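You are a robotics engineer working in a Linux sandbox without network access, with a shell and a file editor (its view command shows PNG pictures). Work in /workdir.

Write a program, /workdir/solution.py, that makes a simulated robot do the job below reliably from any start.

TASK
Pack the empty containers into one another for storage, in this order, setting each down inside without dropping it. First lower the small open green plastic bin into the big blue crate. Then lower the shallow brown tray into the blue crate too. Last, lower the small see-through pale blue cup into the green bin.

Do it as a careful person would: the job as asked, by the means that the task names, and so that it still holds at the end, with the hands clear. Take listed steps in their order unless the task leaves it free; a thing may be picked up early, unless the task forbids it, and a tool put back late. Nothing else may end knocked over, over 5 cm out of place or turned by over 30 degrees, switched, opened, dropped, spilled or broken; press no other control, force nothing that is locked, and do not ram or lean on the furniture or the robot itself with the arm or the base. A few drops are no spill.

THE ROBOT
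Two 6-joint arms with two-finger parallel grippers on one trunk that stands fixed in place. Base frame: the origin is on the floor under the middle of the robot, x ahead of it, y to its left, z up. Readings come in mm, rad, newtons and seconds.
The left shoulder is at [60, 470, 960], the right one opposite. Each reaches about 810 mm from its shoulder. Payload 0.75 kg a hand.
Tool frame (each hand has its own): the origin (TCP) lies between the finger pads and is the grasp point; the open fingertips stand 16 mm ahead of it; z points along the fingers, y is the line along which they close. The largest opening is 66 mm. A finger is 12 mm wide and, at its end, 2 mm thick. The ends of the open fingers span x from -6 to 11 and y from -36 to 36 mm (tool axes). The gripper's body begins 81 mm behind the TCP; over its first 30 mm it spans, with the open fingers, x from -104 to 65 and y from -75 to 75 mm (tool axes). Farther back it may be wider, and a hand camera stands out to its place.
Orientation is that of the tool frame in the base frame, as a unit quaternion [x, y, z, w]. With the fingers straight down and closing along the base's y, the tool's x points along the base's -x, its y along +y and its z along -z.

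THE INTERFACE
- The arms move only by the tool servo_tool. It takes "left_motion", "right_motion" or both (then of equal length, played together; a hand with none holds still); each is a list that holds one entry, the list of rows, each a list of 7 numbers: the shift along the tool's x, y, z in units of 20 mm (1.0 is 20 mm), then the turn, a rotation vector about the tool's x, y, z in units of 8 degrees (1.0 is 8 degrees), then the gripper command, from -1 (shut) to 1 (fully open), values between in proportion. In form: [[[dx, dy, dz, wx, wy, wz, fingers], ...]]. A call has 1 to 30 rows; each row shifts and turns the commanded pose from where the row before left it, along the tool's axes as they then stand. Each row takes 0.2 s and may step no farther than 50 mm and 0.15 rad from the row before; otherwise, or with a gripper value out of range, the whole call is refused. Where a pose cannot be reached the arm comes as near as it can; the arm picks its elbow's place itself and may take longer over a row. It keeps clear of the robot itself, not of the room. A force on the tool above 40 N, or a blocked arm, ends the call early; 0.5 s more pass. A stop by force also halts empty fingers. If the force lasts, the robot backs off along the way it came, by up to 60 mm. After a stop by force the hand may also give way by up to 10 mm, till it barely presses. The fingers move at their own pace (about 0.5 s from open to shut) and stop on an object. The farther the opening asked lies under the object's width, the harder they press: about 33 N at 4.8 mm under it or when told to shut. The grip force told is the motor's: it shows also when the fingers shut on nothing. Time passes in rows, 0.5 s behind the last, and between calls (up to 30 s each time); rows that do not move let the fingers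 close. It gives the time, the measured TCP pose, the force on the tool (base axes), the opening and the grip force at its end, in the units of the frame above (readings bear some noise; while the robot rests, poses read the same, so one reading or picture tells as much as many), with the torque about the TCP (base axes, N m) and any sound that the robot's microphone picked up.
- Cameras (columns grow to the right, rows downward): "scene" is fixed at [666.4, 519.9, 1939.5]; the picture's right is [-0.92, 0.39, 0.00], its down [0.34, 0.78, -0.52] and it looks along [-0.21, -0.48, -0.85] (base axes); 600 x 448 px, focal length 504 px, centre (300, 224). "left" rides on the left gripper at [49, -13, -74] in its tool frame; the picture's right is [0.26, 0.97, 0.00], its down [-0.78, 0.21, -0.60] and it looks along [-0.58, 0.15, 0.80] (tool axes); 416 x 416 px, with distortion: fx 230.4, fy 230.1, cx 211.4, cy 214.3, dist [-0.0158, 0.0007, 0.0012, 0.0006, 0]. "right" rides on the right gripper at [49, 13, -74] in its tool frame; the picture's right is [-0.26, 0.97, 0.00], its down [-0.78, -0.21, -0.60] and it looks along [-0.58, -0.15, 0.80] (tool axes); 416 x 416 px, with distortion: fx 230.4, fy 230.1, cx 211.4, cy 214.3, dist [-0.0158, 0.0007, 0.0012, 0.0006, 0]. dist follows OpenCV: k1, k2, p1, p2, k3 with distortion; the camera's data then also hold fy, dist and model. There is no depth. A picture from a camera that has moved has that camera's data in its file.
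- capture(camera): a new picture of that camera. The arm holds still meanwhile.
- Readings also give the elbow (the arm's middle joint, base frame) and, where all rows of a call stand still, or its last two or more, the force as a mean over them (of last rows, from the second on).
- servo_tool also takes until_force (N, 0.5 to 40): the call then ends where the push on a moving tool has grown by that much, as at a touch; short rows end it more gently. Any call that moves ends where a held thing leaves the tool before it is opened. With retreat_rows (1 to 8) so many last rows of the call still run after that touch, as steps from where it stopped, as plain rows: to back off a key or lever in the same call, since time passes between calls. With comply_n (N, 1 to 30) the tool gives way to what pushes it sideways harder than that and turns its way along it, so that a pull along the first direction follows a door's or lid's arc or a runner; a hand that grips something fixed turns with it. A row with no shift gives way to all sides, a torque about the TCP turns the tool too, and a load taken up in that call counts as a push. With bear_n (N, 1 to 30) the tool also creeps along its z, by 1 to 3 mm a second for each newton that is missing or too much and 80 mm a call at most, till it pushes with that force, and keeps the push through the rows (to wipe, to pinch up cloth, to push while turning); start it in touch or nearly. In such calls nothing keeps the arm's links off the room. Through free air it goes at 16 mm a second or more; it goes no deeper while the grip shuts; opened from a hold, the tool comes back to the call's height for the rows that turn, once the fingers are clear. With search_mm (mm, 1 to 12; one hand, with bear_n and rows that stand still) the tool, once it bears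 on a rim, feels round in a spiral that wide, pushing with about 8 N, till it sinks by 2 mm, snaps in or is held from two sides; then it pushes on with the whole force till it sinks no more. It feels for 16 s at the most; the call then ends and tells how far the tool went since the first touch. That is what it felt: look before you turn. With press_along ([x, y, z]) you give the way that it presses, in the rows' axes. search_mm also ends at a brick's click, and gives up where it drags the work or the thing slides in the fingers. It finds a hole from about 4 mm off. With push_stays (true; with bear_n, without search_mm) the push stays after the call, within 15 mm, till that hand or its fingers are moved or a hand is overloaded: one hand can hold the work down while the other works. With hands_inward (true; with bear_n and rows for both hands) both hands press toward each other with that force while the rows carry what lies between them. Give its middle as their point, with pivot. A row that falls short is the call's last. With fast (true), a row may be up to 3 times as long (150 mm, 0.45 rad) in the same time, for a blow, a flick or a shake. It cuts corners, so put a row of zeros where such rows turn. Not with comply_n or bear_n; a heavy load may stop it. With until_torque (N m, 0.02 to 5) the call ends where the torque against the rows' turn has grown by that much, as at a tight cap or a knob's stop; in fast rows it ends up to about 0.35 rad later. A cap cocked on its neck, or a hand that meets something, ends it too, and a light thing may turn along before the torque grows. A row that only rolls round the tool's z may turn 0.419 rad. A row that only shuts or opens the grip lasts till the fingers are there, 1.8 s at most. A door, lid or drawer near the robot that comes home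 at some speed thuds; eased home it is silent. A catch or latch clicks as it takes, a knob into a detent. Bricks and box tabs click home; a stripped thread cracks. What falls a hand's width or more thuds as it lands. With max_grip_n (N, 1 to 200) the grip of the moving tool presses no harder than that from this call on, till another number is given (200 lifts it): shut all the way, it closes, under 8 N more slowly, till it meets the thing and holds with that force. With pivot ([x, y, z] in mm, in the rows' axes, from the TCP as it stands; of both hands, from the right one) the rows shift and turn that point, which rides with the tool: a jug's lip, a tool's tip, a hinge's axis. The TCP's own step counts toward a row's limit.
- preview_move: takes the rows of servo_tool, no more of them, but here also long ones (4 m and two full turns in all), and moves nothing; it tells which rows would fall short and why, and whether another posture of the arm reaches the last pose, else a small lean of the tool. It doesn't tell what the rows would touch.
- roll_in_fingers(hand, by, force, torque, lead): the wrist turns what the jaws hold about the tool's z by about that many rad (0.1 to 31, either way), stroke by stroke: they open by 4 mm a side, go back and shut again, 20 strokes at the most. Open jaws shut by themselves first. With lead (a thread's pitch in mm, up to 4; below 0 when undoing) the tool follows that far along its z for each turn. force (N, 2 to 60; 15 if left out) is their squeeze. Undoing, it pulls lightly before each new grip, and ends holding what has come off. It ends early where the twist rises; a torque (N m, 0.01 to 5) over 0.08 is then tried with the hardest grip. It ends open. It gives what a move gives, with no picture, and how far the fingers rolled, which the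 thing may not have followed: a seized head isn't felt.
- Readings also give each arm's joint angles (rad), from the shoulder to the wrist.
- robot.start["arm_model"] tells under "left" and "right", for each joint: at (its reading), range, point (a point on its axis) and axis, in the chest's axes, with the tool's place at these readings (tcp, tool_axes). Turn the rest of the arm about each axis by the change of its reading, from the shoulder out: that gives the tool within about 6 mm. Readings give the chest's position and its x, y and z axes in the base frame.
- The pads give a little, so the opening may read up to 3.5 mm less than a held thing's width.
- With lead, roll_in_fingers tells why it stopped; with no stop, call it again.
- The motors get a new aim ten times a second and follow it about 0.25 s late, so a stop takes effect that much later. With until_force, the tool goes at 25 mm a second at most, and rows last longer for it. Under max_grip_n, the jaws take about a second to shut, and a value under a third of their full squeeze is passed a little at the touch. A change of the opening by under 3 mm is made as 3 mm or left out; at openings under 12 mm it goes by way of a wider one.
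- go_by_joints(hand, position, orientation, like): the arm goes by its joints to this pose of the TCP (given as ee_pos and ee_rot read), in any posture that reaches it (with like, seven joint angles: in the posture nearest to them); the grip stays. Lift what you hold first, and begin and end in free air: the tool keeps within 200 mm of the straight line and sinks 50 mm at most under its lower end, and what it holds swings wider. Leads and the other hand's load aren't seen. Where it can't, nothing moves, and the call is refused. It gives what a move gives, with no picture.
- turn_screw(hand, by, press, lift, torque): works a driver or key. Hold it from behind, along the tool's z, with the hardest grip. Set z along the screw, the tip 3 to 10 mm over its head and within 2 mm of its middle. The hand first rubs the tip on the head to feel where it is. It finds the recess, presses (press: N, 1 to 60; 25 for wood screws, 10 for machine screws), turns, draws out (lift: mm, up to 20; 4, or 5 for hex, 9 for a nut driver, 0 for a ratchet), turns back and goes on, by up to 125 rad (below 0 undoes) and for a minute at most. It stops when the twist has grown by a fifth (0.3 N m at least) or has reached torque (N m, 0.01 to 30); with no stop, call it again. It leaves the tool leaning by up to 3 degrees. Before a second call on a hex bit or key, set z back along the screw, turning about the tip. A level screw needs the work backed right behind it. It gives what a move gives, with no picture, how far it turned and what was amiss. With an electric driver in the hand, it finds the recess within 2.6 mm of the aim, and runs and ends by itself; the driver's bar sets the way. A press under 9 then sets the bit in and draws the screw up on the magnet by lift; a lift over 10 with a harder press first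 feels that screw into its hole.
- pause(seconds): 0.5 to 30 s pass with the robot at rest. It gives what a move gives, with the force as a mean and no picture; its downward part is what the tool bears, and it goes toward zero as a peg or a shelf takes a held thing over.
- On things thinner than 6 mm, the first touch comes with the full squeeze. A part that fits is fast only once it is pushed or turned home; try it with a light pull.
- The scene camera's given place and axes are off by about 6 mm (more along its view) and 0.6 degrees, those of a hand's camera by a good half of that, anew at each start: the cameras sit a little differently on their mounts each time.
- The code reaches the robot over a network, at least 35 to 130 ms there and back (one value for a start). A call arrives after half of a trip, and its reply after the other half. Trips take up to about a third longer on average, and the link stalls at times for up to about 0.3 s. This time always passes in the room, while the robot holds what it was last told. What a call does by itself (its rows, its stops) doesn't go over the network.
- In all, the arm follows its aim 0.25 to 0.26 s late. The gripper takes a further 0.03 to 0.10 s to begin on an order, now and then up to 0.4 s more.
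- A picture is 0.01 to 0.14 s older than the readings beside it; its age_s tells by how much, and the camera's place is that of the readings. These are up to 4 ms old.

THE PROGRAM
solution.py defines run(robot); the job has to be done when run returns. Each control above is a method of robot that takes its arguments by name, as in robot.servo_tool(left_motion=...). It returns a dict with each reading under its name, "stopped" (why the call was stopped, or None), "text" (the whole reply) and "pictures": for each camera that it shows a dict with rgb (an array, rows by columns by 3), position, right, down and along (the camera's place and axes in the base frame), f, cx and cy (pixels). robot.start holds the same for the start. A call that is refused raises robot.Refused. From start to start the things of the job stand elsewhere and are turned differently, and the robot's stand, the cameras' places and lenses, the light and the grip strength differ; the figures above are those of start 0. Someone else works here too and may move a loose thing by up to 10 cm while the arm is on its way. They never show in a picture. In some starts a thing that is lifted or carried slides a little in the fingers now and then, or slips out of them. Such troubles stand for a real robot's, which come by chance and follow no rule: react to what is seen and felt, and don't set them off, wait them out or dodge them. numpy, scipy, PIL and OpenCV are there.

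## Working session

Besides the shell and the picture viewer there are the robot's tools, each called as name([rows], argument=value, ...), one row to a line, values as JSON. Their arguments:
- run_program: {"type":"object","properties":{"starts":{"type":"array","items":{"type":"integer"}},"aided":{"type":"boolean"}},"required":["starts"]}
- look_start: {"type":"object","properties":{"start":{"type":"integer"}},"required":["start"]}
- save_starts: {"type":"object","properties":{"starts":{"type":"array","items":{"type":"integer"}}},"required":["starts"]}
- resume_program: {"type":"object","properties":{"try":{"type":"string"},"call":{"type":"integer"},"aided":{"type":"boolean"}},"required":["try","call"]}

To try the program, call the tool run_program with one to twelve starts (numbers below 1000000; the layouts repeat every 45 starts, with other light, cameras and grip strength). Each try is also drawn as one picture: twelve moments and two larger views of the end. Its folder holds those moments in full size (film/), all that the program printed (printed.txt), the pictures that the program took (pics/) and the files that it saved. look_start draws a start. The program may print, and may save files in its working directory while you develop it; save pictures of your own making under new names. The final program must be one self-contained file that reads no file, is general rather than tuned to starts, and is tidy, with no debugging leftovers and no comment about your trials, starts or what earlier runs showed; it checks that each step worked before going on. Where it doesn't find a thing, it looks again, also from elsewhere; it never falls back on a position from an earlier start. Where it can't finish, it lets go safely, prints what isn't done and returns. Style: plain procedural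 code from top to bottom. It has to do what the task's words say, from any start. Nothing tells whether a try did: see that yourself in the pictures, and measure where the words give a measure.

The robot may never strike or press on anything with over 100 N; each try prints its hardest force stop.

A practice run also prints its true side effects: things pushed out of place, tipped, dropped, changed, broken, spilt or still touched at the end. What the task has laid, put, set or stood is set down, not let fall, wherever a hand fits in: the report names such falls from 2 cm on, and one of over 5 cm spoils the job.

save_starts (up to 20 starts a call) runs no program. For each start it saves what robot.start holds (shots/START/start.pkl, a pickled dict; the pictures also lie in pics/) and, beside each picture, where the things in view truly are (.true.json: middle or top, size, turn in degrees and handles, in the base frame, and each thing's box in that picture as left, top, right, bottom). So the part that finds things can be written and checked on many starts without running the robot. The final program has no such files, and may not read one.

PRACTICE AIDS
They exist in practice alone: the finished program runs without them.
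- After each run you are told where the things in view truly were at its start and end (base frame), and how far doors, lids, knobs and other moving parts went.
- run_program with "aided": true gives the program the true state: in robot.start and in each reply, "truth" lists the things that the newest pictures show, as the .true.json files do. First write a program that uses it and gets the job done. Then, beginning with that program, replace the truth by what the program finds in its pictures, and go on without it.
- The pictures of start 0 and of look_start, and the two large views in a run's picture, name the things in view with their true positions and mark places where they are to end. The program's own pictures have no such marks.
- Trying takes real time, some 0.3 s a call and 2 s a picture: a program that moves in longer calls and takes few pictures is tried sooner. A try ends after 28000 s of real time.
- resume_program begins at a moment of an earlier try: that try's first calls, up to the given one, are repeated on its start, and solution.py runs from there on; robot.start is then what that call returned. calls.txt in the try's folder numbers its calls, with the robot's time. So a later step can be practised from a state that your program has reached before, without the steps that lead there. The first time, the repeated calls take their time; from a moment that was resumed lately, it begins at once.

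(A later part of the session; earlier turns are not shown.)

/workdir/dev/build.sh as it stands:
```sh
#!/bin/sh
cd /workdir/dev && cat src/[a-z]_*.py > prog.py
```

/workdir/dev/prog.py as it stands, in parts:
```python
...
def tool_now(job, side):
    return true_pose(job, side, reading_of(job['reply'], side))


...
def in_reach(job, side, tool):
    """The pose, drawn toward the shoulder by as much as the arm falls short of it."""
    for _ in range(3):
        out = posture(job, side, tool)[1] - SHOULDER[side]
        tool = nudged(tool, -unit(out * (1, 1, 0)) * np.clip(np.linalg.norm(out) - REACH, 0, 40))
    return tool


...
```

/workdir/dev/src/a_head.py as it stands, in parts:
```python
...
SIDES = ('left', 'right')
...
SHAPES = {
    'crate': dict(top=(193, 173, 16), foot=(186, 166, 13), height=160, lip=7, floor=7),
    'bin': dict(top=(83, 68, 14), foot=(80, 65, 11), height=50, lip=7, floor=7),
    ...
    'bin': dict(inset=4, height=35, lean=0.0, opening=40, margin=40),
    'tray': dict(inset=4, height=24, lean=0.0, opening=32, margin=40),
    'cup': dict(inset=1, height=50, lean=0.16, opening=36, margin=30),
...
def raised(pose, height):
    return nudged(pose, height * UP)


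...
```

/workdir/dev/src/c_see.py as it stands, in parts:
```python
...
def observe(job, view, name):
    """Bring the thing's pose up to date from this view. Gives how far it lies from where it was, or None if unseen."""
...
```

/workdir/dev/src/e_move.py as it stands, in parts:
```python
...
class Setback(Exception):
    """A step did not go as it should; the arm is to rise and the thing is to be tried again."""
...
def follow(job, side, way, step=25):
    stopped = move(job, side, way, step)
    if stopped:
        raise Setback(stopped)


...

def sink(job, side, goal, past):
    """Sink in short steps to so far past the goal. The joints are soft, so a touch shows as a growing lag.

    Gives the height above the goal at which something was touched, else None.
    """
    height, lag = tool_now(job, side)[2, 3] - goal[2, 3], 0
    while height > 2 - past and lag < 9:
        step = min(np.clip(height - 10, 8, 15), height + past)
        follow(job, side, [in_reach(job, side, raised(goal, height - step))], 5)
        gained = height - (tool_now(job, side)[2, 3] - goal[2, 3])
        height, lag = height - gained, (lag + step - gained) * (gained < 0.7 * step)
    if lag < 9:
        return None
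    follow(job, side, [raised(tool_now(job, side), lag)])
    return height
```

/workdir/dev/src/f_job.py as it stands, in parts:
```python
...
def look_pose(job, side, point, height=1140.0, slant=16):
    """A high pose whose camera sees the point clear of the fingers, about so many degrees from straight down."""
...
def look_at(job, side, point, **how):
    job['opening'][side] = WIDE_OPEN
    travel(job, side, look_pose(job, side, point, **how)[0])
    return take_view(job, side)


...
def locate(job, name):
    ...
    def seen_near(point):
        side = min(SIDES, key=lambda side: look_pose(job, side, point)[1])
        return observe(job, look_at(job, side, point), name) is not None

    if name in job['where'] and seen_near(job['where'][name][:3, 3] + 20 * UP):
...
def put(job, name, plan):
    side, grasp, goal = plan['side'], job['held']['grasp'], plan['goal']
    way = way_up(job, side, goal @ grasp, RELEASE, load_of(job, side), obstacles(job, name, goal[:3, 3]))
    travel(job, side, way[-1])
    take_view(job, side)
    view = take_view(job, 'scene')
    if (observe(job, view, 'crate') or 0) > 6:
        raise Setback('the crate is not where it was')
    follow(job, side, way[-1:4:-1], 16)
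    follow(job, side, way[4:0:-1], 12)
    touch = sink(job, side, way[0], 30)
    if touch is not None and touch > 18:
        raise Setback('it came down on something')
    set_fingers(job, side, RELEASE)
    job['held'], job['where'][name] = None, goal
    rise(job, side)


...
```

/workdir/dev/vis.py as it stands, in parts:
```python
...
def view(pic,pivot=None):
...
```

run_program(starts=[1], aided=true)

```text
start 1: the program ran to its end; ended at 181 s after 114 calls; force stops 0; side effects: none; picture: runs/008_start1/film.png
truly, at the start (base frame, mm): capsule box middle [420.0, -354.0, 935.0], turned 175.0 degrees; can box middle [483.0, 51.0, 994.0], turned 180.0 degrees; finds tray middle [455.0, 337.0, 921.0], turned 114.0 degrees; dosing cup middle [606.0, -320.0, 939.0], turned -145.0 degrees; freshener button middle [618.0, -622.0, 1079.0], slid to -0.0 (shut 0.0, open 4.0); scouring sponge middle [628.0, 349.0, 987.0]; air freshener middle [618.0, -622.0, 989.0], turned -125.0 degrees; dish cloth middle [641.0, 349.0, 953.0], its own corners [[640.0, 397.0, 946.0], [634.0, 391.0, 947.0], [569.0, 376.0, 941.0], [585.0, 381.0, 950.0]], 38% lying open; sponge middle [625.0, 340.0, 928.0]; tap spout middle [731.0, 536.0, 1105.0], turned to -37.0 degrees (shut -37.0, open 20.0)
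truly, at the end (base frame, mm): capsule box middle [406.0, 68.0, 943.0], turned -89.0 degrees; can box middle [483.0, 51.0, 994.0], turned 180.0 degrees; finds tray middle [564.0, 27.0, 925.0], turned 91.0 degrees; dosing cup middle [399.0, 88.0, 951.0], turned -57.0 degrees; freshener button middle [618.0, -622.0, 1079.0], slid to -0.0 (shut 0.0, open 4.0); scouring sponge middle [628.0, 349.0, 987.0]; air freshener middle [618.0, -622.0, 989.0], turned -125.0 degrees; dish cloth middle [641.0, 349.0, 953.0], its own corners [[640.0, 397.0, 946.0], [634.0, 391.0, 947.0], [569.0, 376.0, 941.0], [585.0, 381.0, 950.0]], 38% lying open; sponge middle [625.0, 340.0, 928.0]
truly, parts that move: freshener button slides from 0 (shut) to 4 (open) mm: -0 at the start, -0 to -0 on the way, -0 at the end; tap spout turns from -37 (shut) to 20 (open) degrees: -37 at the start, -37 to -37 on the way, -37 at the end; cold tap turns from 0 (shut) to 90 (open) degrees: 0 at the start, 0 to 0 on the way, 0 at the end; room light switch turns from -10 (shut) to 10 (open) degrees: 10 at the start, 10 to 10 on the way, 10 at the end; hot tap turns from 0 (shut) to 90 (open) degrees: -0 at the start, -0 to -0 on the way, -0 at the end; boiler spur switch turns from -10 (shut) to 10 (open) degrees: 10 at the start, 10 to 10 on the way, 10 at the end
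calls 114 real 173
```

```bash
cd /workdir; tail -n +25 runs/008_start1/dev.txt | cut -c1-150 | sed 's/ rot \[[^]]*\]//'
```

```text
      bias [-2.5 -4.2 -2.4] [-1.1  1.5  1.2]
== locate cup
#13 t19.1 r to [ 530. -354. 1140.] err [0.6 3.  3.9] F [-16.  -5. -10.] gap 66.0 
#14 view6 right 
    cup n96 s0.96 st0.6 ev90 [ 598.9 -332.1  910.9] est-true [-5.2 -6.9  4.2] yaw -71
== pack bin
== locate bin
#15 t21.1 r to [ 393. -378. 1140.] err [ 6.9 -1.5 -8.3] F [16.  3.  8.] gap 66.0 
#16 view7 right 
    bin n92 s1.00 st2.0 ev92 [ 417.7 -363.4  901.8] est-true [-0.4 -4.2 -5. ] yaw -1
      bias [-2.5 -4.2 -2.3] [-1.6  1.4  1.2]
PLAN bin right cost 4 tilt 18 grasp [79. 10. 35.] goal [401.8  68.5 917.7] clear 31/34
== pick bin
#17 t28.2 r to [ 362. -312. 1118.] err [-6.5 -0.8  6.2] F [-8. -7. -7.] gap 66.0 
#18 t30.4 r to [ 350. -339. 1020.] err [ 1.2  3.4 -5.9] F [13.  9.  4.] gap 66.0 
#19 view8 right 
    bin n36 s0.97 st1.6 ev35 [ 422.2 -361.9  904. ] est-true [ 4.1 -2.6 -2.8] yaw 1
      bias [-2.5 -4.2 -2.3] [-1.4  0.5  1.2]
#20 t32.1 r to [ 347. -354.  974.] err [-0.8  0.4  0.2] F [12. 10.  4.] gap 40.0 
#21 t33.5 r to [ 343. -366.  959.] err [ 0.9 -0.7 -0.5] F [12.  8.  2.] gap 40.0 
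#22 t34.6 r to [ 343. -366.  949.] err [-0.  -0.9  3.5] F [10.  7.  4.] gap 40.0 
#23 t35.6 r to [ 343. -366.  944.] err [ 0.1 -1.1  2.9] F [5. 2. 5.] gap 40.0 
#24 t36.6 r to [ 343. -366.  939.] err [ 0.4 -0.4  2.1] F [ 3. -0.  6.] gap 40.0 
#25 t37.4 r to [ 343. -366.  939.] err [0.4 0.  0.3] F [2. 0. 6.] gap 40.0 
  touch at None
#26 fingers 0 -> 2.4
#27 t40.0 r to [ 343. -366.  973.] err [ -2.4  -0.5 -12.4] F [ -0.  -2. -10.] gap 2.0 
#28 t43.2 r to [ 349. -365. 1137.] err [-3.3 -1.7  5.4] F [ -8.  -6. -11.] gap 2.0 
#29 view9 right held exp-true [-0.8 -3.5  1.2] tilt 4/2
#30 view10 scene held exp-true [ 0.2 -3.5  0.2] tilt 4/2
== put bin
#31 t48.4 r to [ 403.  -66. 1144.] err [ 0.6 -1.2  2.4] F [-12. -19. -14.] gap 2.0 
#32 view11 right held exp-true [-1.5 -0.6  3.4] tilt 15/12
#33 view12 scene held exp-true [-1.5 -0.6  3.4] tilt 15/12
    crate n73 s1.00 st0.4 ev73 [481.1  45.8 910.8] est-true [-0.1  0.1  0. ] yaw -0
#34 t50.3 r to [ 405.  -39. 1092.] err [0.8 1.6 1.7] F [-15. -26. -17.] gap 2.0 
#35 t53.3 r to [413. -11. 988.] err [0.3 0.2 3.6] F [4. 6. 7.] gap 2.0 
#36 t54.7 r to [416. -10. 977.] err [-1.8  1.5 -4.1] F [-18. -25.  -8.] gap 2.0 
#37 t55.7 r to [416. -10. 963.] err [  1.3   1.7 -12.1] F [17. 28.  7.] gap 2.4 
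#38 t56.7 r to [416. -10. 943.] err [0.3 0.2 6.1] F [17. 26. 10.] gap 2.2 
#39 t57.8 r to [416. -10. 941.] err [0.3 0.1 8. ] F [ 7. 10.  8.] gap 2.2 
#40 t58.6 r to [416. -10. 963.] err [-0.7 -1.9 -2.5] F [-17. -26.  -8.] gap 2.0 
  touch at -4.036747197940258
#41 fingers 22.0 -> 22.1
#42 t61.0 r to [414. -11. 997.] err [ 1.7 -0.9  1. ] F [-16. -27. -10.] gap 22.1 
#43 t64.2 r to [ 379.  -71. 1123.] err [  2.9   5.  -14.2] F [14. 21. 12.] gap 22.1 
== locate bin
#44 t68.2 r to [ 301. -470. 1158.] err [-0.2 -5.7 -1.7] F [11.  1.  8.] gap 22.1 
#45 t72.2 l to [ 377.  118. 1140.] err [-2.7  1.2 -0.9] F [-14.  17. -15.] gap 66.0 
#46 view13 left 
    bin n79 s1.00 st0.9 ev79 [404.4  62.  913.3] est-true [-0.7 -1.7 -1.5] yaw -2
      bias [ 8.1  5.2 -1.6] [-2.6  2.1  3.2]
== pack tray
== locate tray
#47 t74.9 l to [ 430.  353. 1140.] err [  8.4  -4.3 -11.7] F [18. -6. 10.] gap 66.0 
#48 view14 left 
    tray n81 s0.99 st0.6 ev80 [458.9 329.9 908.8] est-true [ 5.7 -1.9 -2. ] yaw -2
      bias [ 8.1  5.2 -1.6] [-2.8  2.1  3.2]
PLAN tray left cost 5 tilt 12 grasp [84. 15. 24.] goal [560.   21.6 917.8] clear 30/34
== pick tray
#49 t77.9 l to [ 372.  366. 1117.] err [-3.4  1.5  4. ] F [12. -3.  8.] gap 66.0 
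#50 t80.1 l to [ 404.  394. 1018.] err [-2.4  0.4 10. ] F [-0. -1.  7.] gap 66.0 
#51 view15 left 
    tray n37 s0.84 st0.5 ev26 [454.6 328.6 909.5] est-true [ 1.4 -3.2 -1.3] yaw -0
      bias [ 8.1  5.2 -1.6] [-2.9  1.8  3.3]
#52 t82.1 l to [405. 398. 968.] err [0.3 0.5 0.4] F [ 0. -1.  7.] gap 32.0 
#53 t83.5 l to [407. 399. 954.] err [-0.1  0.3  0.4] F [ 0. -2.  7.] gap 32.0 
#54 t84.8 l to [407. 399. 943.] err [ 0.9 -0.7 -0.5] F [1. 0. 7.] gap 32.0 
#55 t85.8 l to [407. 399. 935.] err [ 0.4 -0.6 -0.3] F [ 1. -2.  6.] gap 32.0 
#56 t86.8 l to [407. 399. 927.] err [ 1.5 -0.8  4.3] F [ 1. -2. 16.] gap 31.6 
#57 t87.8 l to [407. 399. 923.] err [ 2.9 -0.7  7.2] F [ 3. -2. 29.] gap 31.6 
#58 t88.7 l to [410. 399. 942.] err [ -2.7   1.6 -10.7] F [-4.  0.  4.] gap 32.3 
  touch at -3.254391086251303
#59 fingers 0 -> 2.0
#60 t91.4 l to [408. 409. 966.] err [ -3.8   1.  -16.6] F [ 2. -2. -9.] gap 2.0 
#61 t94.7 l to [ 406.  407. 1122.] err [-0.7  2.8  5. ] F [ -4.   1. -10.] gap 2.0 
#62 view16 left held exp-true [-1.8 -2.2  0.6] tilt 2/1
#63 view17 scene held exp-true [-1.8 -2.2  0.6] tilt 2/1
== put tray
#64 t99.5 l to [ 502.  128. 1127.] err [-3.  -0.4  7.9] F [-18.  16. -15.] gap 2.0 
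#65 view18 left held exp-true [-5.5  1.8 -0. ] tilt 13/13
#66 view19 scene held exp-true [-5.5  1.8 -0. ] tilt 13/13
    crate n73 s0.97 st0.2 ev70 [480.9  46.  911.3] est-true [-0.2  0.3  0.6] yaw -0
#67 t101.3 l to [ 517.  115. 1076.] err [ 0.8 -1.7  0.5] F [-20.  17. -13.] gap 2.0 
#68 t104.3 l to [540. 104. 974.] err [-1.  -1.   3.4] F [-5.  5.  2.] gap 2.0 
#69 t105.9 l to [544. 105. 963.] err [ 0.7 -0.7 -3.6] F [-24.  19.  -8.] gap 2.0 
#70 t106.9 l to [544. 105. 949.] err [ 1.3 -0.7 -9.3] F [ 13. -12.   5.] gap 2.0 
#71 t107.9 l to [544. 105. 932.] err [ 0.8 -0.1  3.2] F [ 21. -18.   9.] gap 2.0 
#72 t109.0 l to [544. 105. 927.] err [0.7 0.1 7.9] F [ 13. -10.   8.] gap 2.0 
#73 t109.8 l to [545. 105. 946.] err [-2.2  2.  -5.6] F [-19.  15.  -6.] gap 2.0 
  touch at -4.151123109652417
#74 fingers 22.0 -> 21.9
#75 t112.1 l to [540. 106. 977.] err [ 1.4  0.  -3.3] F [-17.  15.  -8.] gap 21.9 
#76 t115.4 l to [ 495.  124. 1120.] err [  3.4  -3.7 -13.9] F [ 14. -12.   3.] gap 21.9 
== locate tray
#77 t117.2 l to [ 468.  122. 1140.] err [-2.6  1.4  2. ] F [ 20. -18.  14.] gap 66.0 
#78 view20 left 
    tray n91 s0.98 st0.6 ev88 [562.8  20.3 917.2] est-true [ 0.7 -1.4  2.4] yaw -0
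      bias [ 8.1  5.2 -1.6] [-2.2  1.9  2.9]
== pack cup
== locate cup
#79 t120.8 l to [ 300.  470. 1158.] err [1.1 5.8 1.1] F [12.  0.  8.] gap 66.0 
#80 t123.4 r to [ 523. -364. 1140.] err [-0.9 -3.7 -1. ] F [-20.  -6. -16.] gap 66.0 
#81 view21 right 
    cup n89 s0.89 st0.6 ev73 [ 603.6 -330.6  911.3] est-true [-0.5 -5.3  4.5] yaw -69
PLAN cup right cost 7 tilt 28 grasp [-22.6 -22.6  50. ] goal [397.2  84.1 920.8] clear 29/26
== pick cup
#82 t127.4 r to [ 535. -306. 1127.] err [-0.4  2.7  3.6] F [4. 1. 7.] gap 66.0 
#83 t129.1 r to [ 569. -333. 1040.] err [0.8 2.5 1.3] F [4. 3. 7.] gap 66.0 
#84 view22 right 
    cup n74 s0.74 st1.3 ev35 [ 606.5 -326.7  907.9] est-true [ 2.3 -1.5  1.1] yaw 8
#85 t130.8 r to [ 578. -338.  993.] err [-0.1  0.9 -0. ] F [4. 3. 7.] gap 35.9 
#86 t132.3 r to [ 579. -343.  978.] err [ 0.7 -1.6 -0.1] F [5. 2. 7.] gap 35.9 
#87 t133.5 r to [ 579. -343.  968.] err [-0.6 -1.3 -1.6] F [6. 2. 7.] gap 35.9 
#88 t134.5 r to [ 579. -343.  958.] err [ 1.4 -0.   3.4] F [4. 3. 6.] gap 35.9 
#89 t135.3 r to [ 579. -343.  958.] err [-0.2 -0.2 -1.5] F [-4. -2.  3.] gap 35.9 
  touch at None
#90 fingers 0 -> 6.0
#91 t137.9 r to [ 578. -343.  990.] err [ -0.4  -0.5 -12.6] F [-11.  -5.  -7.] gap 6.0 
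#92 t141.1 r to [ 556. -355. 1148.] err [  3.8   1.1 -10.1] F [ 0. -2. -9.] gap 6.0 
#93 view23 right held exp-true [ 0.5  0.1 -1. ] tilt 8/12
#94 view24 scene held exp-true [ 0.5  0.1 -1. ] tilt 8/12
== put cup
#95 t147.8 r to [ 392.   11. 1151.] err [-7.2 -1.4  5.2] F [3. 5. 3.] gap 6.0 
#96 view25 right held exp-true [-4.6  1.  -0.7] tilt 14/16
#97 view26 scene held exp-true [-4.6  1.  -0.7] tilt 14/16
    crate n79 s1.00 st0.4 ev79 [481.1  45.7 910.8] est-true [-0.  -0.1 -0. ] yaw -0
#98 t149.7 r to [ 403.   31. 1102.] err [-3.5 -0.3 10. ] F [-16. -24. -15.] gap 6.0 
#99 t153.2 r to [ 415.   55. 1004.] err [1.7 0.9 0.6] F [-15. -23.  -8.] gap 6.0 
#100 t154.6 r to [416.  59. 990.] err [ 1.8 -1.2 -1.9] F [-12. -20.  -6.] gap 6.0 
#101 t155.6 r to [416.  59. 979.] err [-0.4  0.1 -4.7] F [11. 14.  6.] gap 6.0 
#102 t156.6 r to [416.  59. 967.] err [0.1 1.3 1.1] F [15. 23. 11.] gap 6.0 
#103 t157.7 r to [416.  59. 960.] err [-0.3  1.1  7.9] F [14. 21. 14.] gap 6.0 
#104 t158.7 r to [416.  59. 960.] err [-0.1  1.1  8. ] F [0. 1. 7.] gap 6.0 
#105 t159.5 r to [416.  60. 984.] err [ -1.6  -3.3 -12.8] F [-16. -25.  -7.] gap 6.0 
  touch at -1.7366261001800467
#106 fingers 22.0 -> 21.9
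#107 t161.9 r to [ 414.   54. 1006.] err [-0.7  1.1  1.8] F [-18. -26. -10.] gap 21.9 
#108 t165.3 r to [ 402.    5. 1125.] err [  2.4   4.2 -19.8] F [15. 24. 11.] gap 21.9 
== locate cup
#109 t166.7 r to [ 402.    8. 1140.] err [-1.9 -4.6  6.7] F [-3. -4. -5.] gap 21.9 
#110 t168.7 r to [ 400.    6. 1145.] err [1.3 1.  0.6] F [12. 17. 13.] gap 21.9 
#111 t173.1 r to [ 301. -470. 1158.] err [ 1.9 -1.3 -2. ] F [11.  2.  8.] gap 21.9 
#112 t177.0 l to [ 378.  126. 1140.] err [-0.7 -1.2  0.8] F [-14.  17. -17.] gap 66.0 
#113 view27 left 
    cup n100 s1.00 st0.8 ev100 [399.1  79.4 921.6] est-true [ 2.  -3.4  2.9] yaw -26
#114 t180.8 l to [ 300.  470. 1158.] err [ 6.6 -1.5 -4.4] F [12. -1.  8.] gap 66.0 
```

View /workdir/runs/008_start1/film.png

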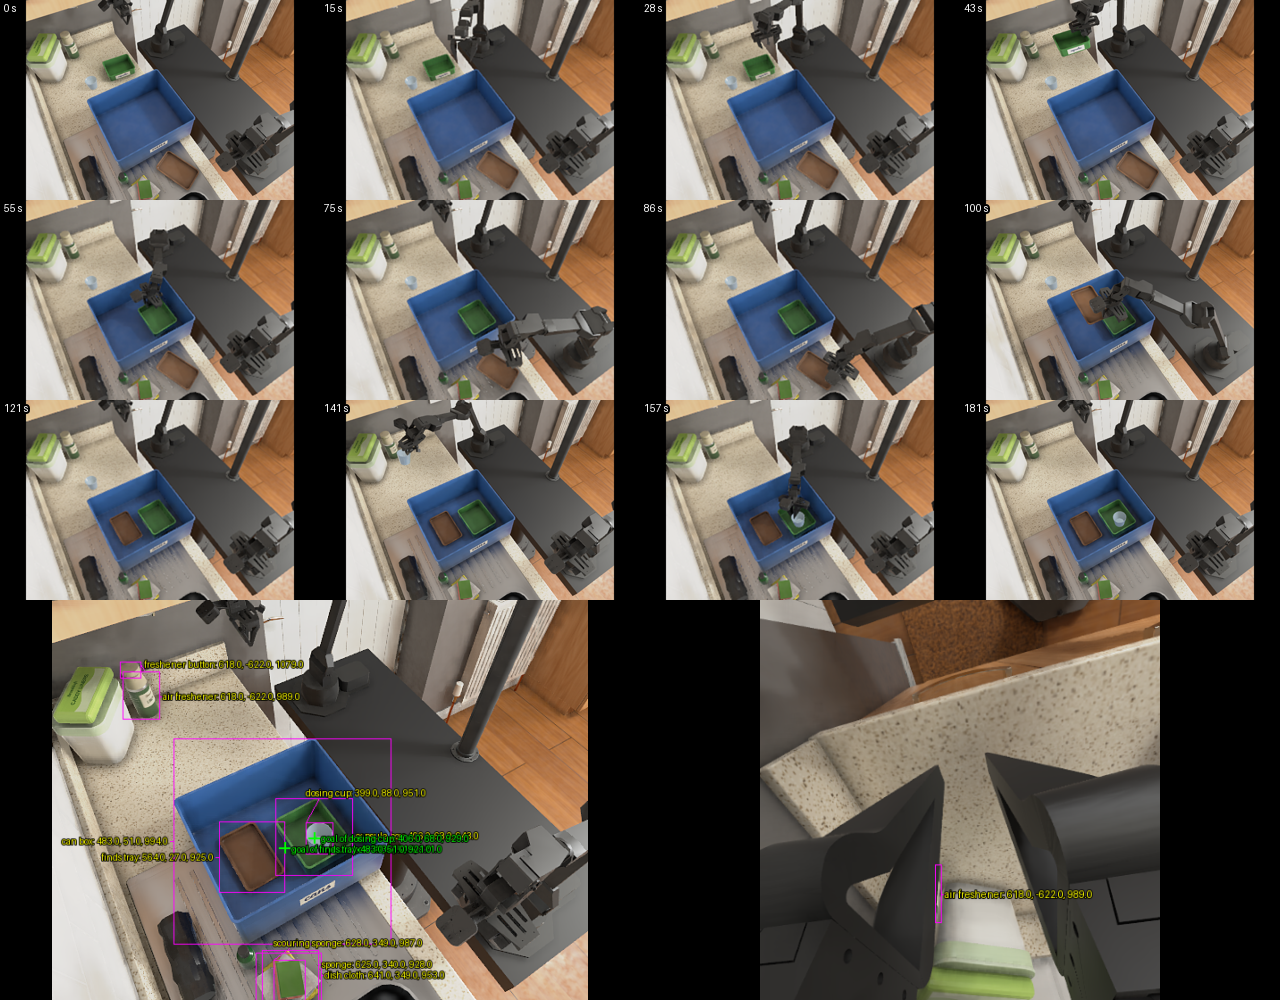

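```bash
cd /workdir/dev/src && cat > ../sub.py <<'EOF'
def sub(f,a,b):
    f='/workdir/dev/src/'+f; s=open(f).read(); assert a in s,(f,a); open(f,'w').write(s.replace(a,b))
def func(f,name,new):
    import re
    f='/workdir/dev/src/'+f; s=open(f).read(); a=s.index('def '+name+'(')
    m=re.search(r'\n\n\n(?=\S)',s[a:]); b=a+m.start()+1 if m else len(s)
    open(f,'w').write(s[:a]+new.strip('\n')+'\n'+s[b:])
EOF
cd .. && python - <<'EOF'
from sub import *
sub('a_head.py','lip=7, floor=7','lip=7, floor=4')
sub('a_head.py',"height=24, lean","height=22, lean")
func('e_move.py','sink','''
def sink(job, side, goal, past):
    """Sink in short steps to so far past the goal. The joints are soft, so a touch shows as a growing lag.

    Gives the height above the goal at which something was touched, else None.
    """
    tool, lag = tool_now(job, side), 0
    for _ in range(20):
        height = tool[2, 3] - goal[2, 3]
        if lag > (6 if height < 7 else 16):
            follow(job, side, [raised(tool, lag)])
            return height
        if height < 2.5 - past:
            break
        step = min(np.clip(height / 2, 6, 14), height + past)
        follow(job, side, [in_reach(job, side, raised(goal, height - step)) if height > 18 else raised(tool, -step)], 5)
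        gained, tool = tool[2, 3] - tool_now(job, side)[2, 3], tool_now(job, side)
        lag = (lag + step - gained) * (gained < 0.7 * step)
    return None
''')
sub('f_job.py','''        side = min(SIDES, key=lambda side: look_pose(job, side, point)[1])
        return observe(job, look_at(job, side, point), name) is not None
''','''        costs = {side: look_pose(job, side, point)[1] + 12 * (side in job['parked']) for side in SIDES}
        sides = [side for side in sorted(SIDES, key=costs.get) if costs[side] < min(costs.values()) + 30]
        return any(observe(job, look_at(job, side, point), name) is not None for side in sides)
''')
sub('f_job.py','''        raise Setback('the crate is not where it was')
''','''        raise Setback('the crate is not where it was')
    if name == 'cup' and (observe(job, view, 'bin') or 0) > 10:
        raise Setback('the bin is not where it was')
''')
EOF
./build.sh; cat > sm.sh <<'EOF'
#!/bin/bash
# short digest of dev logs
for d in /workdir/runs/$1_*; do echo "--- $(basename $d)"; grep -E "PLAN|touch at|held|fingers 0|None  true|None *$|stopped|blocked" $d/dev.txt | grep -vE "view[0-9]+ (left|right) held" | sed -E 's/ rot \[[^]]*\]//; s/ grasp \[.*goal \[[^]]*\]//; s/(touch at -?[0-9]+)\.[0-9]+/\1/; s/#[0-9]+ (view[0-9]+) scene held exp-true/\1/; s/#[0-9]+ fingers 0 ->/gap/; s/ +/ /g' | tr '\n' ';' | sed 's/PLAN/\n/g' | cut -c1-${2:-260}; echo; done
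EOF
chmod +x sm.sh
```

```text
(no output)
```

run_program(starts=[2,9,23,3,5,7], aided=true)

```text
start 2: the program ran to its end; ended at 117 s after 65 calls; force stops 0; side effects: none; picture: runs/009_start2/film.png
truly, at the start (base frame, mm): capsule box middle [447.0, -314.0, 935.0], turned -158.0 degrees; can box middle [568.0, 82.0, 994.0], turned 5.0 degrees; finds tray middle [540.0, 380.0, 921.0], turned 6.0 degrees; dosing cup middle [606.0, -196.0, 939.0], turned -124.0 degrees; freshener button middle [668.0, -572.0, 1079.0], slid to -0.0 (shut 0.0, open 4.0); air freshener middle [668.0, -572.0, 989.0], turned -125.0 degrees; scouring sponge middle [678.0, 399.0, 987.0]; sponge middle [675.0, 390.0, 928.0]; dish cloth middle [691.0, 399.0, 953.0], its own corners [[690.0, 447.0, 946.0], [684.0, 441.0, 947.0], [619.0, 426.0, 941.0], [635.0, 431.0, 950.0]], 38% lying open
truly, at the end (base frame, mm): capsule box middle [447.0, -314.0, 935.0], turned -158.0 degrees; can box middle [568.0, 82.0, 994.0], turned 5.0 degrees; finds tray middle [540.0, 380.0, 921.0], turned 6.0 degrees; dosing cup middle [606.0, -196.0, 939.0], turned -124.0 degrees; freshener button middle [668.0, -572.0, 1079.0], slid to -0.0 (shut 0.0, open 4.0); air freshener middle [668.0, -572.0, 989.0], turned -125.0 degrees; scouring sponge middle [678.0, 399.0, 987.0]
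truly, parts that move: freshener button slides from 0 (shut) to 4 (open) mm: -0 at the start, -0 to -0 on the way, -0 at the end; tap spout turns from -37 (shut) to 20 (open) degrees: -37 at the start, -37 to -37 on the way, -37 at the end; cold tap turns from 0 (shut) to 90 (open) degrees: 0 at the start, 0 to 0 on the way, 0 at the end; hot tap turns from 0 (shut) to 90 (open) degrees: -0 at the start, -0 to -0 on the way, -0 at the end; boiler spur switch turns from -10 (shut) to 10 (open) degrees: 10 at the start, 10 to 10 on the way, 10 at the end; room light switch turns from -10 (shut) to 10 (open) degrees: 10 at the start, 10 to 10 on the way, 10 at the end
Trying the bin again: it is not where it was
Trying the bin again: it is not where it was
Trying the bin again: it is not where it was
Trying the bin again: it is not where it was
Trying the bin again: it is not where it was
Trying the bin again: it is not where it was
Not done: bin
calls 65 real 124

start 9: the program ran to its end; ended at 181 s after 128 calls; force stops 1, the hardest at 40 N; side effects: none; picture: runs/009_start9/film.png
truly, at the start (base frame, mm): capsule box middle [399.0, -390.0, 935.0], turned 123.0 degrees; can box middle [520.0, 37.0, 994.0], turned -90.0 degrees; finds tray middle [471.0, 363.0, 921.0], turned -84.0 degrees; dosing cup middle [614.0, -369.0, 939.0], turned -137.0 degrees; freshener button middle [618.0, -622.0, 1079.0], slid to -0.0 (shut 0.0, open 4.0); scouring sponge middle [628.0, 349.0, 987.0]; air freshener middle [618.0, -622.0, 989.0], turned -125.0 degrees; dish cloth middle [641.0, 349.0, 953.0], its own corners [[640.0, 397.0, 946.0], [634.0, 391.0, 947.0], [569.0, 376.0, 941.0], [585.0, 381.0, 950.0]], 38% lying open; sponge middle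 [625.0, 340.0, 928.0]; tap spout middle [731.0, 536.0, 1105.0], turned to -37.0 degrees (shut -37.0, open 20.0)
truly, at the end (base frame, mm): capsule box middle [547.0, -47.0, 943.0], turned 175.0 degrees; can box middle [520.0, 37.0, 994.0], turned -90.0 degrees; finds tray middle [498.0, 141.0, 925.0], turned -1.0 degrees; dosing cup middle [568.0, -47.0, 951.0], turned -127.0 degrees; freshener button middle [618.0, -622.0, 1079.0], slid to -0.0 (shut 0.0, open 4.0); air freshener middle [618.0, -622.0, 989.0], turned -125.0 degrees; scouring sponge middle [628.0, 349.0, 987.0]; dish cloth middle [641.0, 349.0, 953.0], its own corners [[640.0, 397.0, 946.0], [634.0, 391.0, 947.0], [569.0, 376.0, 941.0], [585.0, 381.0, 950.0]], 38% lying open; sponge middle [625.0, 340.0, 928.0]; tap spout middle [731.0, 536.0, 1105.0], turned to -37.0 degrees (shut -37.0, open 20.0); liner pack middle [755.0, -555.0, 1099.0]
truly, parts that move: freshener button slides from 0 (shut) to 4 (open) mm: -0 at the start, -0 to -0 on the way, -0 at the end; tap spout turns from -37 (shut) to 20 (open) degrees: -37 at the start, -37 to -37 on the way, -37 at the end; cold tap turns from 0 (shut) to 90 (open) degrees: 0 at the start, 0 to 0 on the way, 0 at the end; hot tap turns from 0 (shut) to 90 (open) degrees: -0 at the start, -0 to -0 on the way, -0 at the end; boiler spur switch turns from -10 (shut) to 10 (open) degrees: 10 at the start, 10 to 10 on the way, 10 at the end; room light switch turns from -10 (shut) to 10 (open) degrees: 10 at the start, 10 to 10 on the way, 10 at the end
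Trying the bin again: stopped in row 3 (right hand): the force on the tool passed its limit at 40 N (the readings are from after the stop); the commanded pose is now the measured one
calls 128 real 194

start 23: the program ran to its end; ended at 223 s after 144 calls; force stops 0; side effects: none; picture: runs/009_start23/film.png
truly, at the start (base frame, mm): capsule box middle [411.0, -661.0, 935.0], turned 83.0 degrees; can box middle [550.0, -257.0, 994.0], turned -179.0 degrees; finds tray middle [498.0, 60.0, 921.0], turned -81.0 degrees; dosing cup middle [586.0, -582.0, 939.0], turned -38.0 degrees
truly, at the end (base frame, mm): capsule box middle [630.0, -309.0, 943.0], turned 85.0 degrees; can box middle [550.0, -257.0, 994.0], turned -179.0 degrees; finds tray middle [461.0, -273.0, 925.0], turned 91.0 degrees; dosing cup middle [612.0, -519.0, 939.0], turned -37.0 degrees
truly, parts that move: tap spout turns from -37 (shut) to 20 (open) degrees: -37 at the start, -37 to -37 on the way, -37 at the end; cold tap turns from 0 (shut) to 90 (open) degrees: 0 at the start, 0 to 0 on the way, 0 at the end; hot tap turns from 0 (shut) to 90 (open) degrees: -0 at the start, -0 to -0 on the way, -0 at the end; freshener button slides from 0 (shut) to 4 (open) mm: -0 at the start, -0 to -0 on the way, -0 at the end; boiler spur switch turns from -10 (shut) to 10 (open) degrees: 10 at the start, 10 to 10 on the way, 10 at the end; room light switch turns from -10 (shut) to 10 (open) degrees: 10 at the start, 10 to 10 on the way, 10 at the end
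Trying the bin again: it is not where it was
Trying the tray again: the fingers closed on nothing
Trying the cup again: it is not where it was
Trying the cup again: it is not where it was
Trying the cup again: it is not where it was
Trying the cup again: it is not where it was
Trying the cup again: it is not where it was
Trying the cup again: it is not where it was
Not done: cup
calls 144 real 239

start 3: the program ran to its end; ended at 200 s after 125 calls; force stops 0; side effects: none; picture: runs/009_start3/film.png
truly, at the start (base frame, mm): capsule box middle [381.0, -437.0, 935.0], turned -133.0 degrees; can box middle [495.0, -56.0, 994.0], turned -5.0 degrees; finds tray middle [481.0, 274.0, 921.0], turned 94.0 degrees; dosing cup middle [573.0, -345.0, 939.0], turned 13.0 degrees; freshener button middle [618.0, -722.0, 1079.0], slid to -0.0 (shut 0.0, open 4.0); scouring sponge middle [628.0, 249.0, 987.0]; tap spout middle [731.0, 436.0, 1105.0], turned to -37.0 degrees (shut -37.0, open 20.0); air freshener middle [618.0, -722.0, 989.0], turned -125.0 degrees
truly, at the end (base frame, mm): capsule box middle [579.0, -80.0, 943.0], turned -95.0 degrees; can box middle [495.0, -56.0, 994.0], turned -5.0 degrees; finds tray middle [417.0, -75.0, 925.0], turned 81.0 degrees; dosing cup middle [573.0, -345.0, 939.0], turned 13.0 degrees; freshener button middle [618.0, -722.0, 1079.0], slid to -0.0 (shut 0.0, open 4.0); tap spout middle [731.0, 436.0, 1105.0], turned to -37.0 degrees (shut -37.0, open 20.0); air freshener middle [618.0, -722.0, 989.0], turned -125.0 degrees; scouring sponge middle [628.0, 249.0, 987.0]
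truly, parts that move: freshener button slides from 0 (shut) to 4 (open) mm: -0 at the start, -0 to -0 on the way, -0 at the end; tap spout turns from -37 (shut) to 20 (open) degrees: -37 at the start, -37 to -37 on the way, -37 at the end; second filling valve turns from 0 (shut) to 90 (open) degrees: -0 at the start, -0 to -0 on the way, -0 at the end; cold tap turns from 0 (shut) to 90 (open) degrees: 0 at the start, 0 to 0 on the way, 0 at the end; hot tap turns from 0 (shut) to 90 (open) degrees: -0 at the start, -0 to -0 on the way, -0 at the end; boiler spur switch turns from -10 (shut) to 10 (open) degrees: 10 at the start, 10 to 10 on the way, 10 at the end
Trying the cup again: it is not where it was
Trying the cup again: it is not where it was
Trying the cup again: it is not where it was
Trying the cup again: it is not where it was
Trying the cup again: it is not where it was
Trying the cup again: it is not where it was
Not done: cup
calls 125 real 188

start 5: the program ran to its end; ended at 207 s after 144 calls; force stops 0; side effects: none; picture: runs/009_start5/film.png
truly, at the start (base frame, mm): capsule box middle [379.0, -336.0, 935.0], turned -56.0 degrees; can box middle [488.0, 47.0, 994.0], turned 92.0 degrees; finds tray middle [476.0, 317.0, 921.0], turned -156.0 degrees; dosing cup middle [592.0, -275.0, 939.0], turned -22.0 degrees; freshener button middle [618.0, -622.0, 1079.0], slid to -0.0 (shut 0.0, open 4.0); scouring sponge middle [628.0, 349.0, 987.0]; air freshener middle [618.0, -622.0, 989.0], turned -125.0 degrees; dish cloth middle [641.0, 349.0, 953.0], its own corners [[640.0, 397.0, 946.0], [634.0, 391.0, 947.0], [569.0, 376.0, 941.0], [585.0, 381.0, 950.0]], 38% lying open; sponge middle [625.0, 340.0,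 928.0]; tap spout middle [731.0, 536.0, 1105.0], turned to -37.0 degrees (shut -37.0, open 20.0)
truly, at the end (base frame, mm): capsule box middle [511.0, -22.0, 943.0], turned 1.0 degrees; can box middle [489.0, 47.0, 994.0], turned 92.0 degrees; finds tray middle [519.0, 130.0, 925.0], turned 3.0 degrees; dosing cup middle [592.0, -275.0, 939.0], turned -22.0 degrees; freshener button middle [618.0, -622.0, 1079.0], slid to -0.0 (shut 0.0, open 4.0); air freshener middle [618.0, -622.0, 989.0], turned -125.0 degrees; scouring sponge middle [633.0, 350.0, 989.0]; dish cloth middle [641.0, 350.0, 953.0], its own corners [[641.0, 397.0, 946.0], [635.0, 391.0, 947.0], [570.0, 377.0, 940.0], [586.0, 382.0, 950.0]], 37% lying open; sponge middle [626.0, 340.0, 928.0]
truly, parts that move: freshener button slides from 0 (shut) to 4 (open) mm: -0 at the start, -0 to -0 on the way, -0 at the end; tap spout turns from -37 (shut) to 20 (open) degrees: -37 at the start, -37 to -37 on the way, -37 at the end; cold tap turns from 0 (shut) to 90 (open) degrees: 0 at the start, 0 to 0 on the way, 0 at the end; hot tap turns from 0 (shut) to 90 (open) degrees: -0 at the start, -0 to -0 on the way, -0 at the end; boiler spur switch turns from -10 (shut) to 10 (open) degrees: 10 at the start, 10 to 10 on the way, 10 at the end
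Trying the bin again: the fingers closed on nothing
Trying the cup again: it is not where it was
Trying the cup again: it is not where it was
Trying the cup again: it is not where it was
Trying the cup again: it is not where it was
Trying the cup again: it is not where it was
Trying the cup again: it is not where it was
Not done: cup
calls 144 real 569

start 7: the program ran to its end; ended at 201 s after 133 calls; force stops 1, the hardest at 40 N; side effects: none; picture: runs/009_start7/film.png
truly, at the start (base frame, mm): capsule box middle [372.0, -280.0, 935.0], turned -87.0 degrees; can box middle [498.0, 27.0, 994.0], turned -179.0 degrees; finds tray middle [411.0, 371.0, 921.0], turned -83.0 degrees; dosing cup middle [597.0, -213.0, 939.0], turned -175.0 degrees; freshener button middle [618.0, -622.0, 1079.0], slid to -0.0 (shut 0.0, open 4.0); scouring sponge middle [628.0, 349.0, 987.0]; air freshener middle [618.0, -622.0, 989.0], turned -125.0 degrees; dish cloth middle [641.0, 349.0, 953.0], its own corners [[640.0, 397.0, 946.0], [634.0, 391.0, 947.0], [569.0, 376.0, 941.0], [585.0, 381.0, 950.0]], 38% lying open; sponge middle [625.0, 340.0, 928.0]; tap spout middle [731.0, 536.0, 1105.0], turned to -37.0 degrees (shut -37.0, open 20.0)
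truly, at the end (base frame, mm): capsule box middle [564.0, -5.0, 943.0], turned -112.0 degrees; can box middle [498.0, 27.0, 994.0], turned -178.0 degrees; finds tray middle [393.0, 72.0, 925.0], turned 92.0 degrees; dosing cup middle [570.0, -22.0, 951.0], turned 175.0 degrees; freshener button middle [618.0, -622.0, 1079.0], slid to -0.0 (shut 0.0, open 4.0); air freshener middle [618.0, -622.0, 989.0], turned -125.0 degrees; scouring sponge middle [628.0, 349.0, 987.0]; dish cloth middle [641.0, 349.0, 953.0], its own corners [[640.0, 397.0, 946.0], [634.0, 391.0, 947.0], [569.0, 376.0, 941.0], [585.0, 381.0, 950.0]], 38% lying open; sponge middle [625.0, 340.0, 928.0]; tap spout middle [731.0, 536.0, 1105.0], turned to -37.0 degrees (shut -37.0, open 20.0)
truly, parts that move: freshener button slides from 0 (shut) to 4 (open) mm: -0 at the start, -0 to -0 on the way, -0 at the end; tap spout turns from -37 (shut) to 20 (open) degrees: -37 at the start, -37 to -37 on the way, -37 at the end; cold tap turns from 0 (shut) to 90 (open) degrees: 0 at the start, 0 to 0 on the way, 0 at the end; hot tap turns from 0 (shut) to 90 (open) degrees: -0 at the start, -0 to -0 on the way, -0 at the end; boiler spur switch turns from -10 (shut) to 10 (open) degrees: 10 at the start, 10 to 10 on the way, 10 at the end; first filling valve turns from 0 (shut) to 90 (open) degrees: -0 at the start, -0 to -0 on the way, -0 at the end
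Trying the bin again: it is not where it was
Trying the bin again: it is not where it was
calls 133 real 210
```

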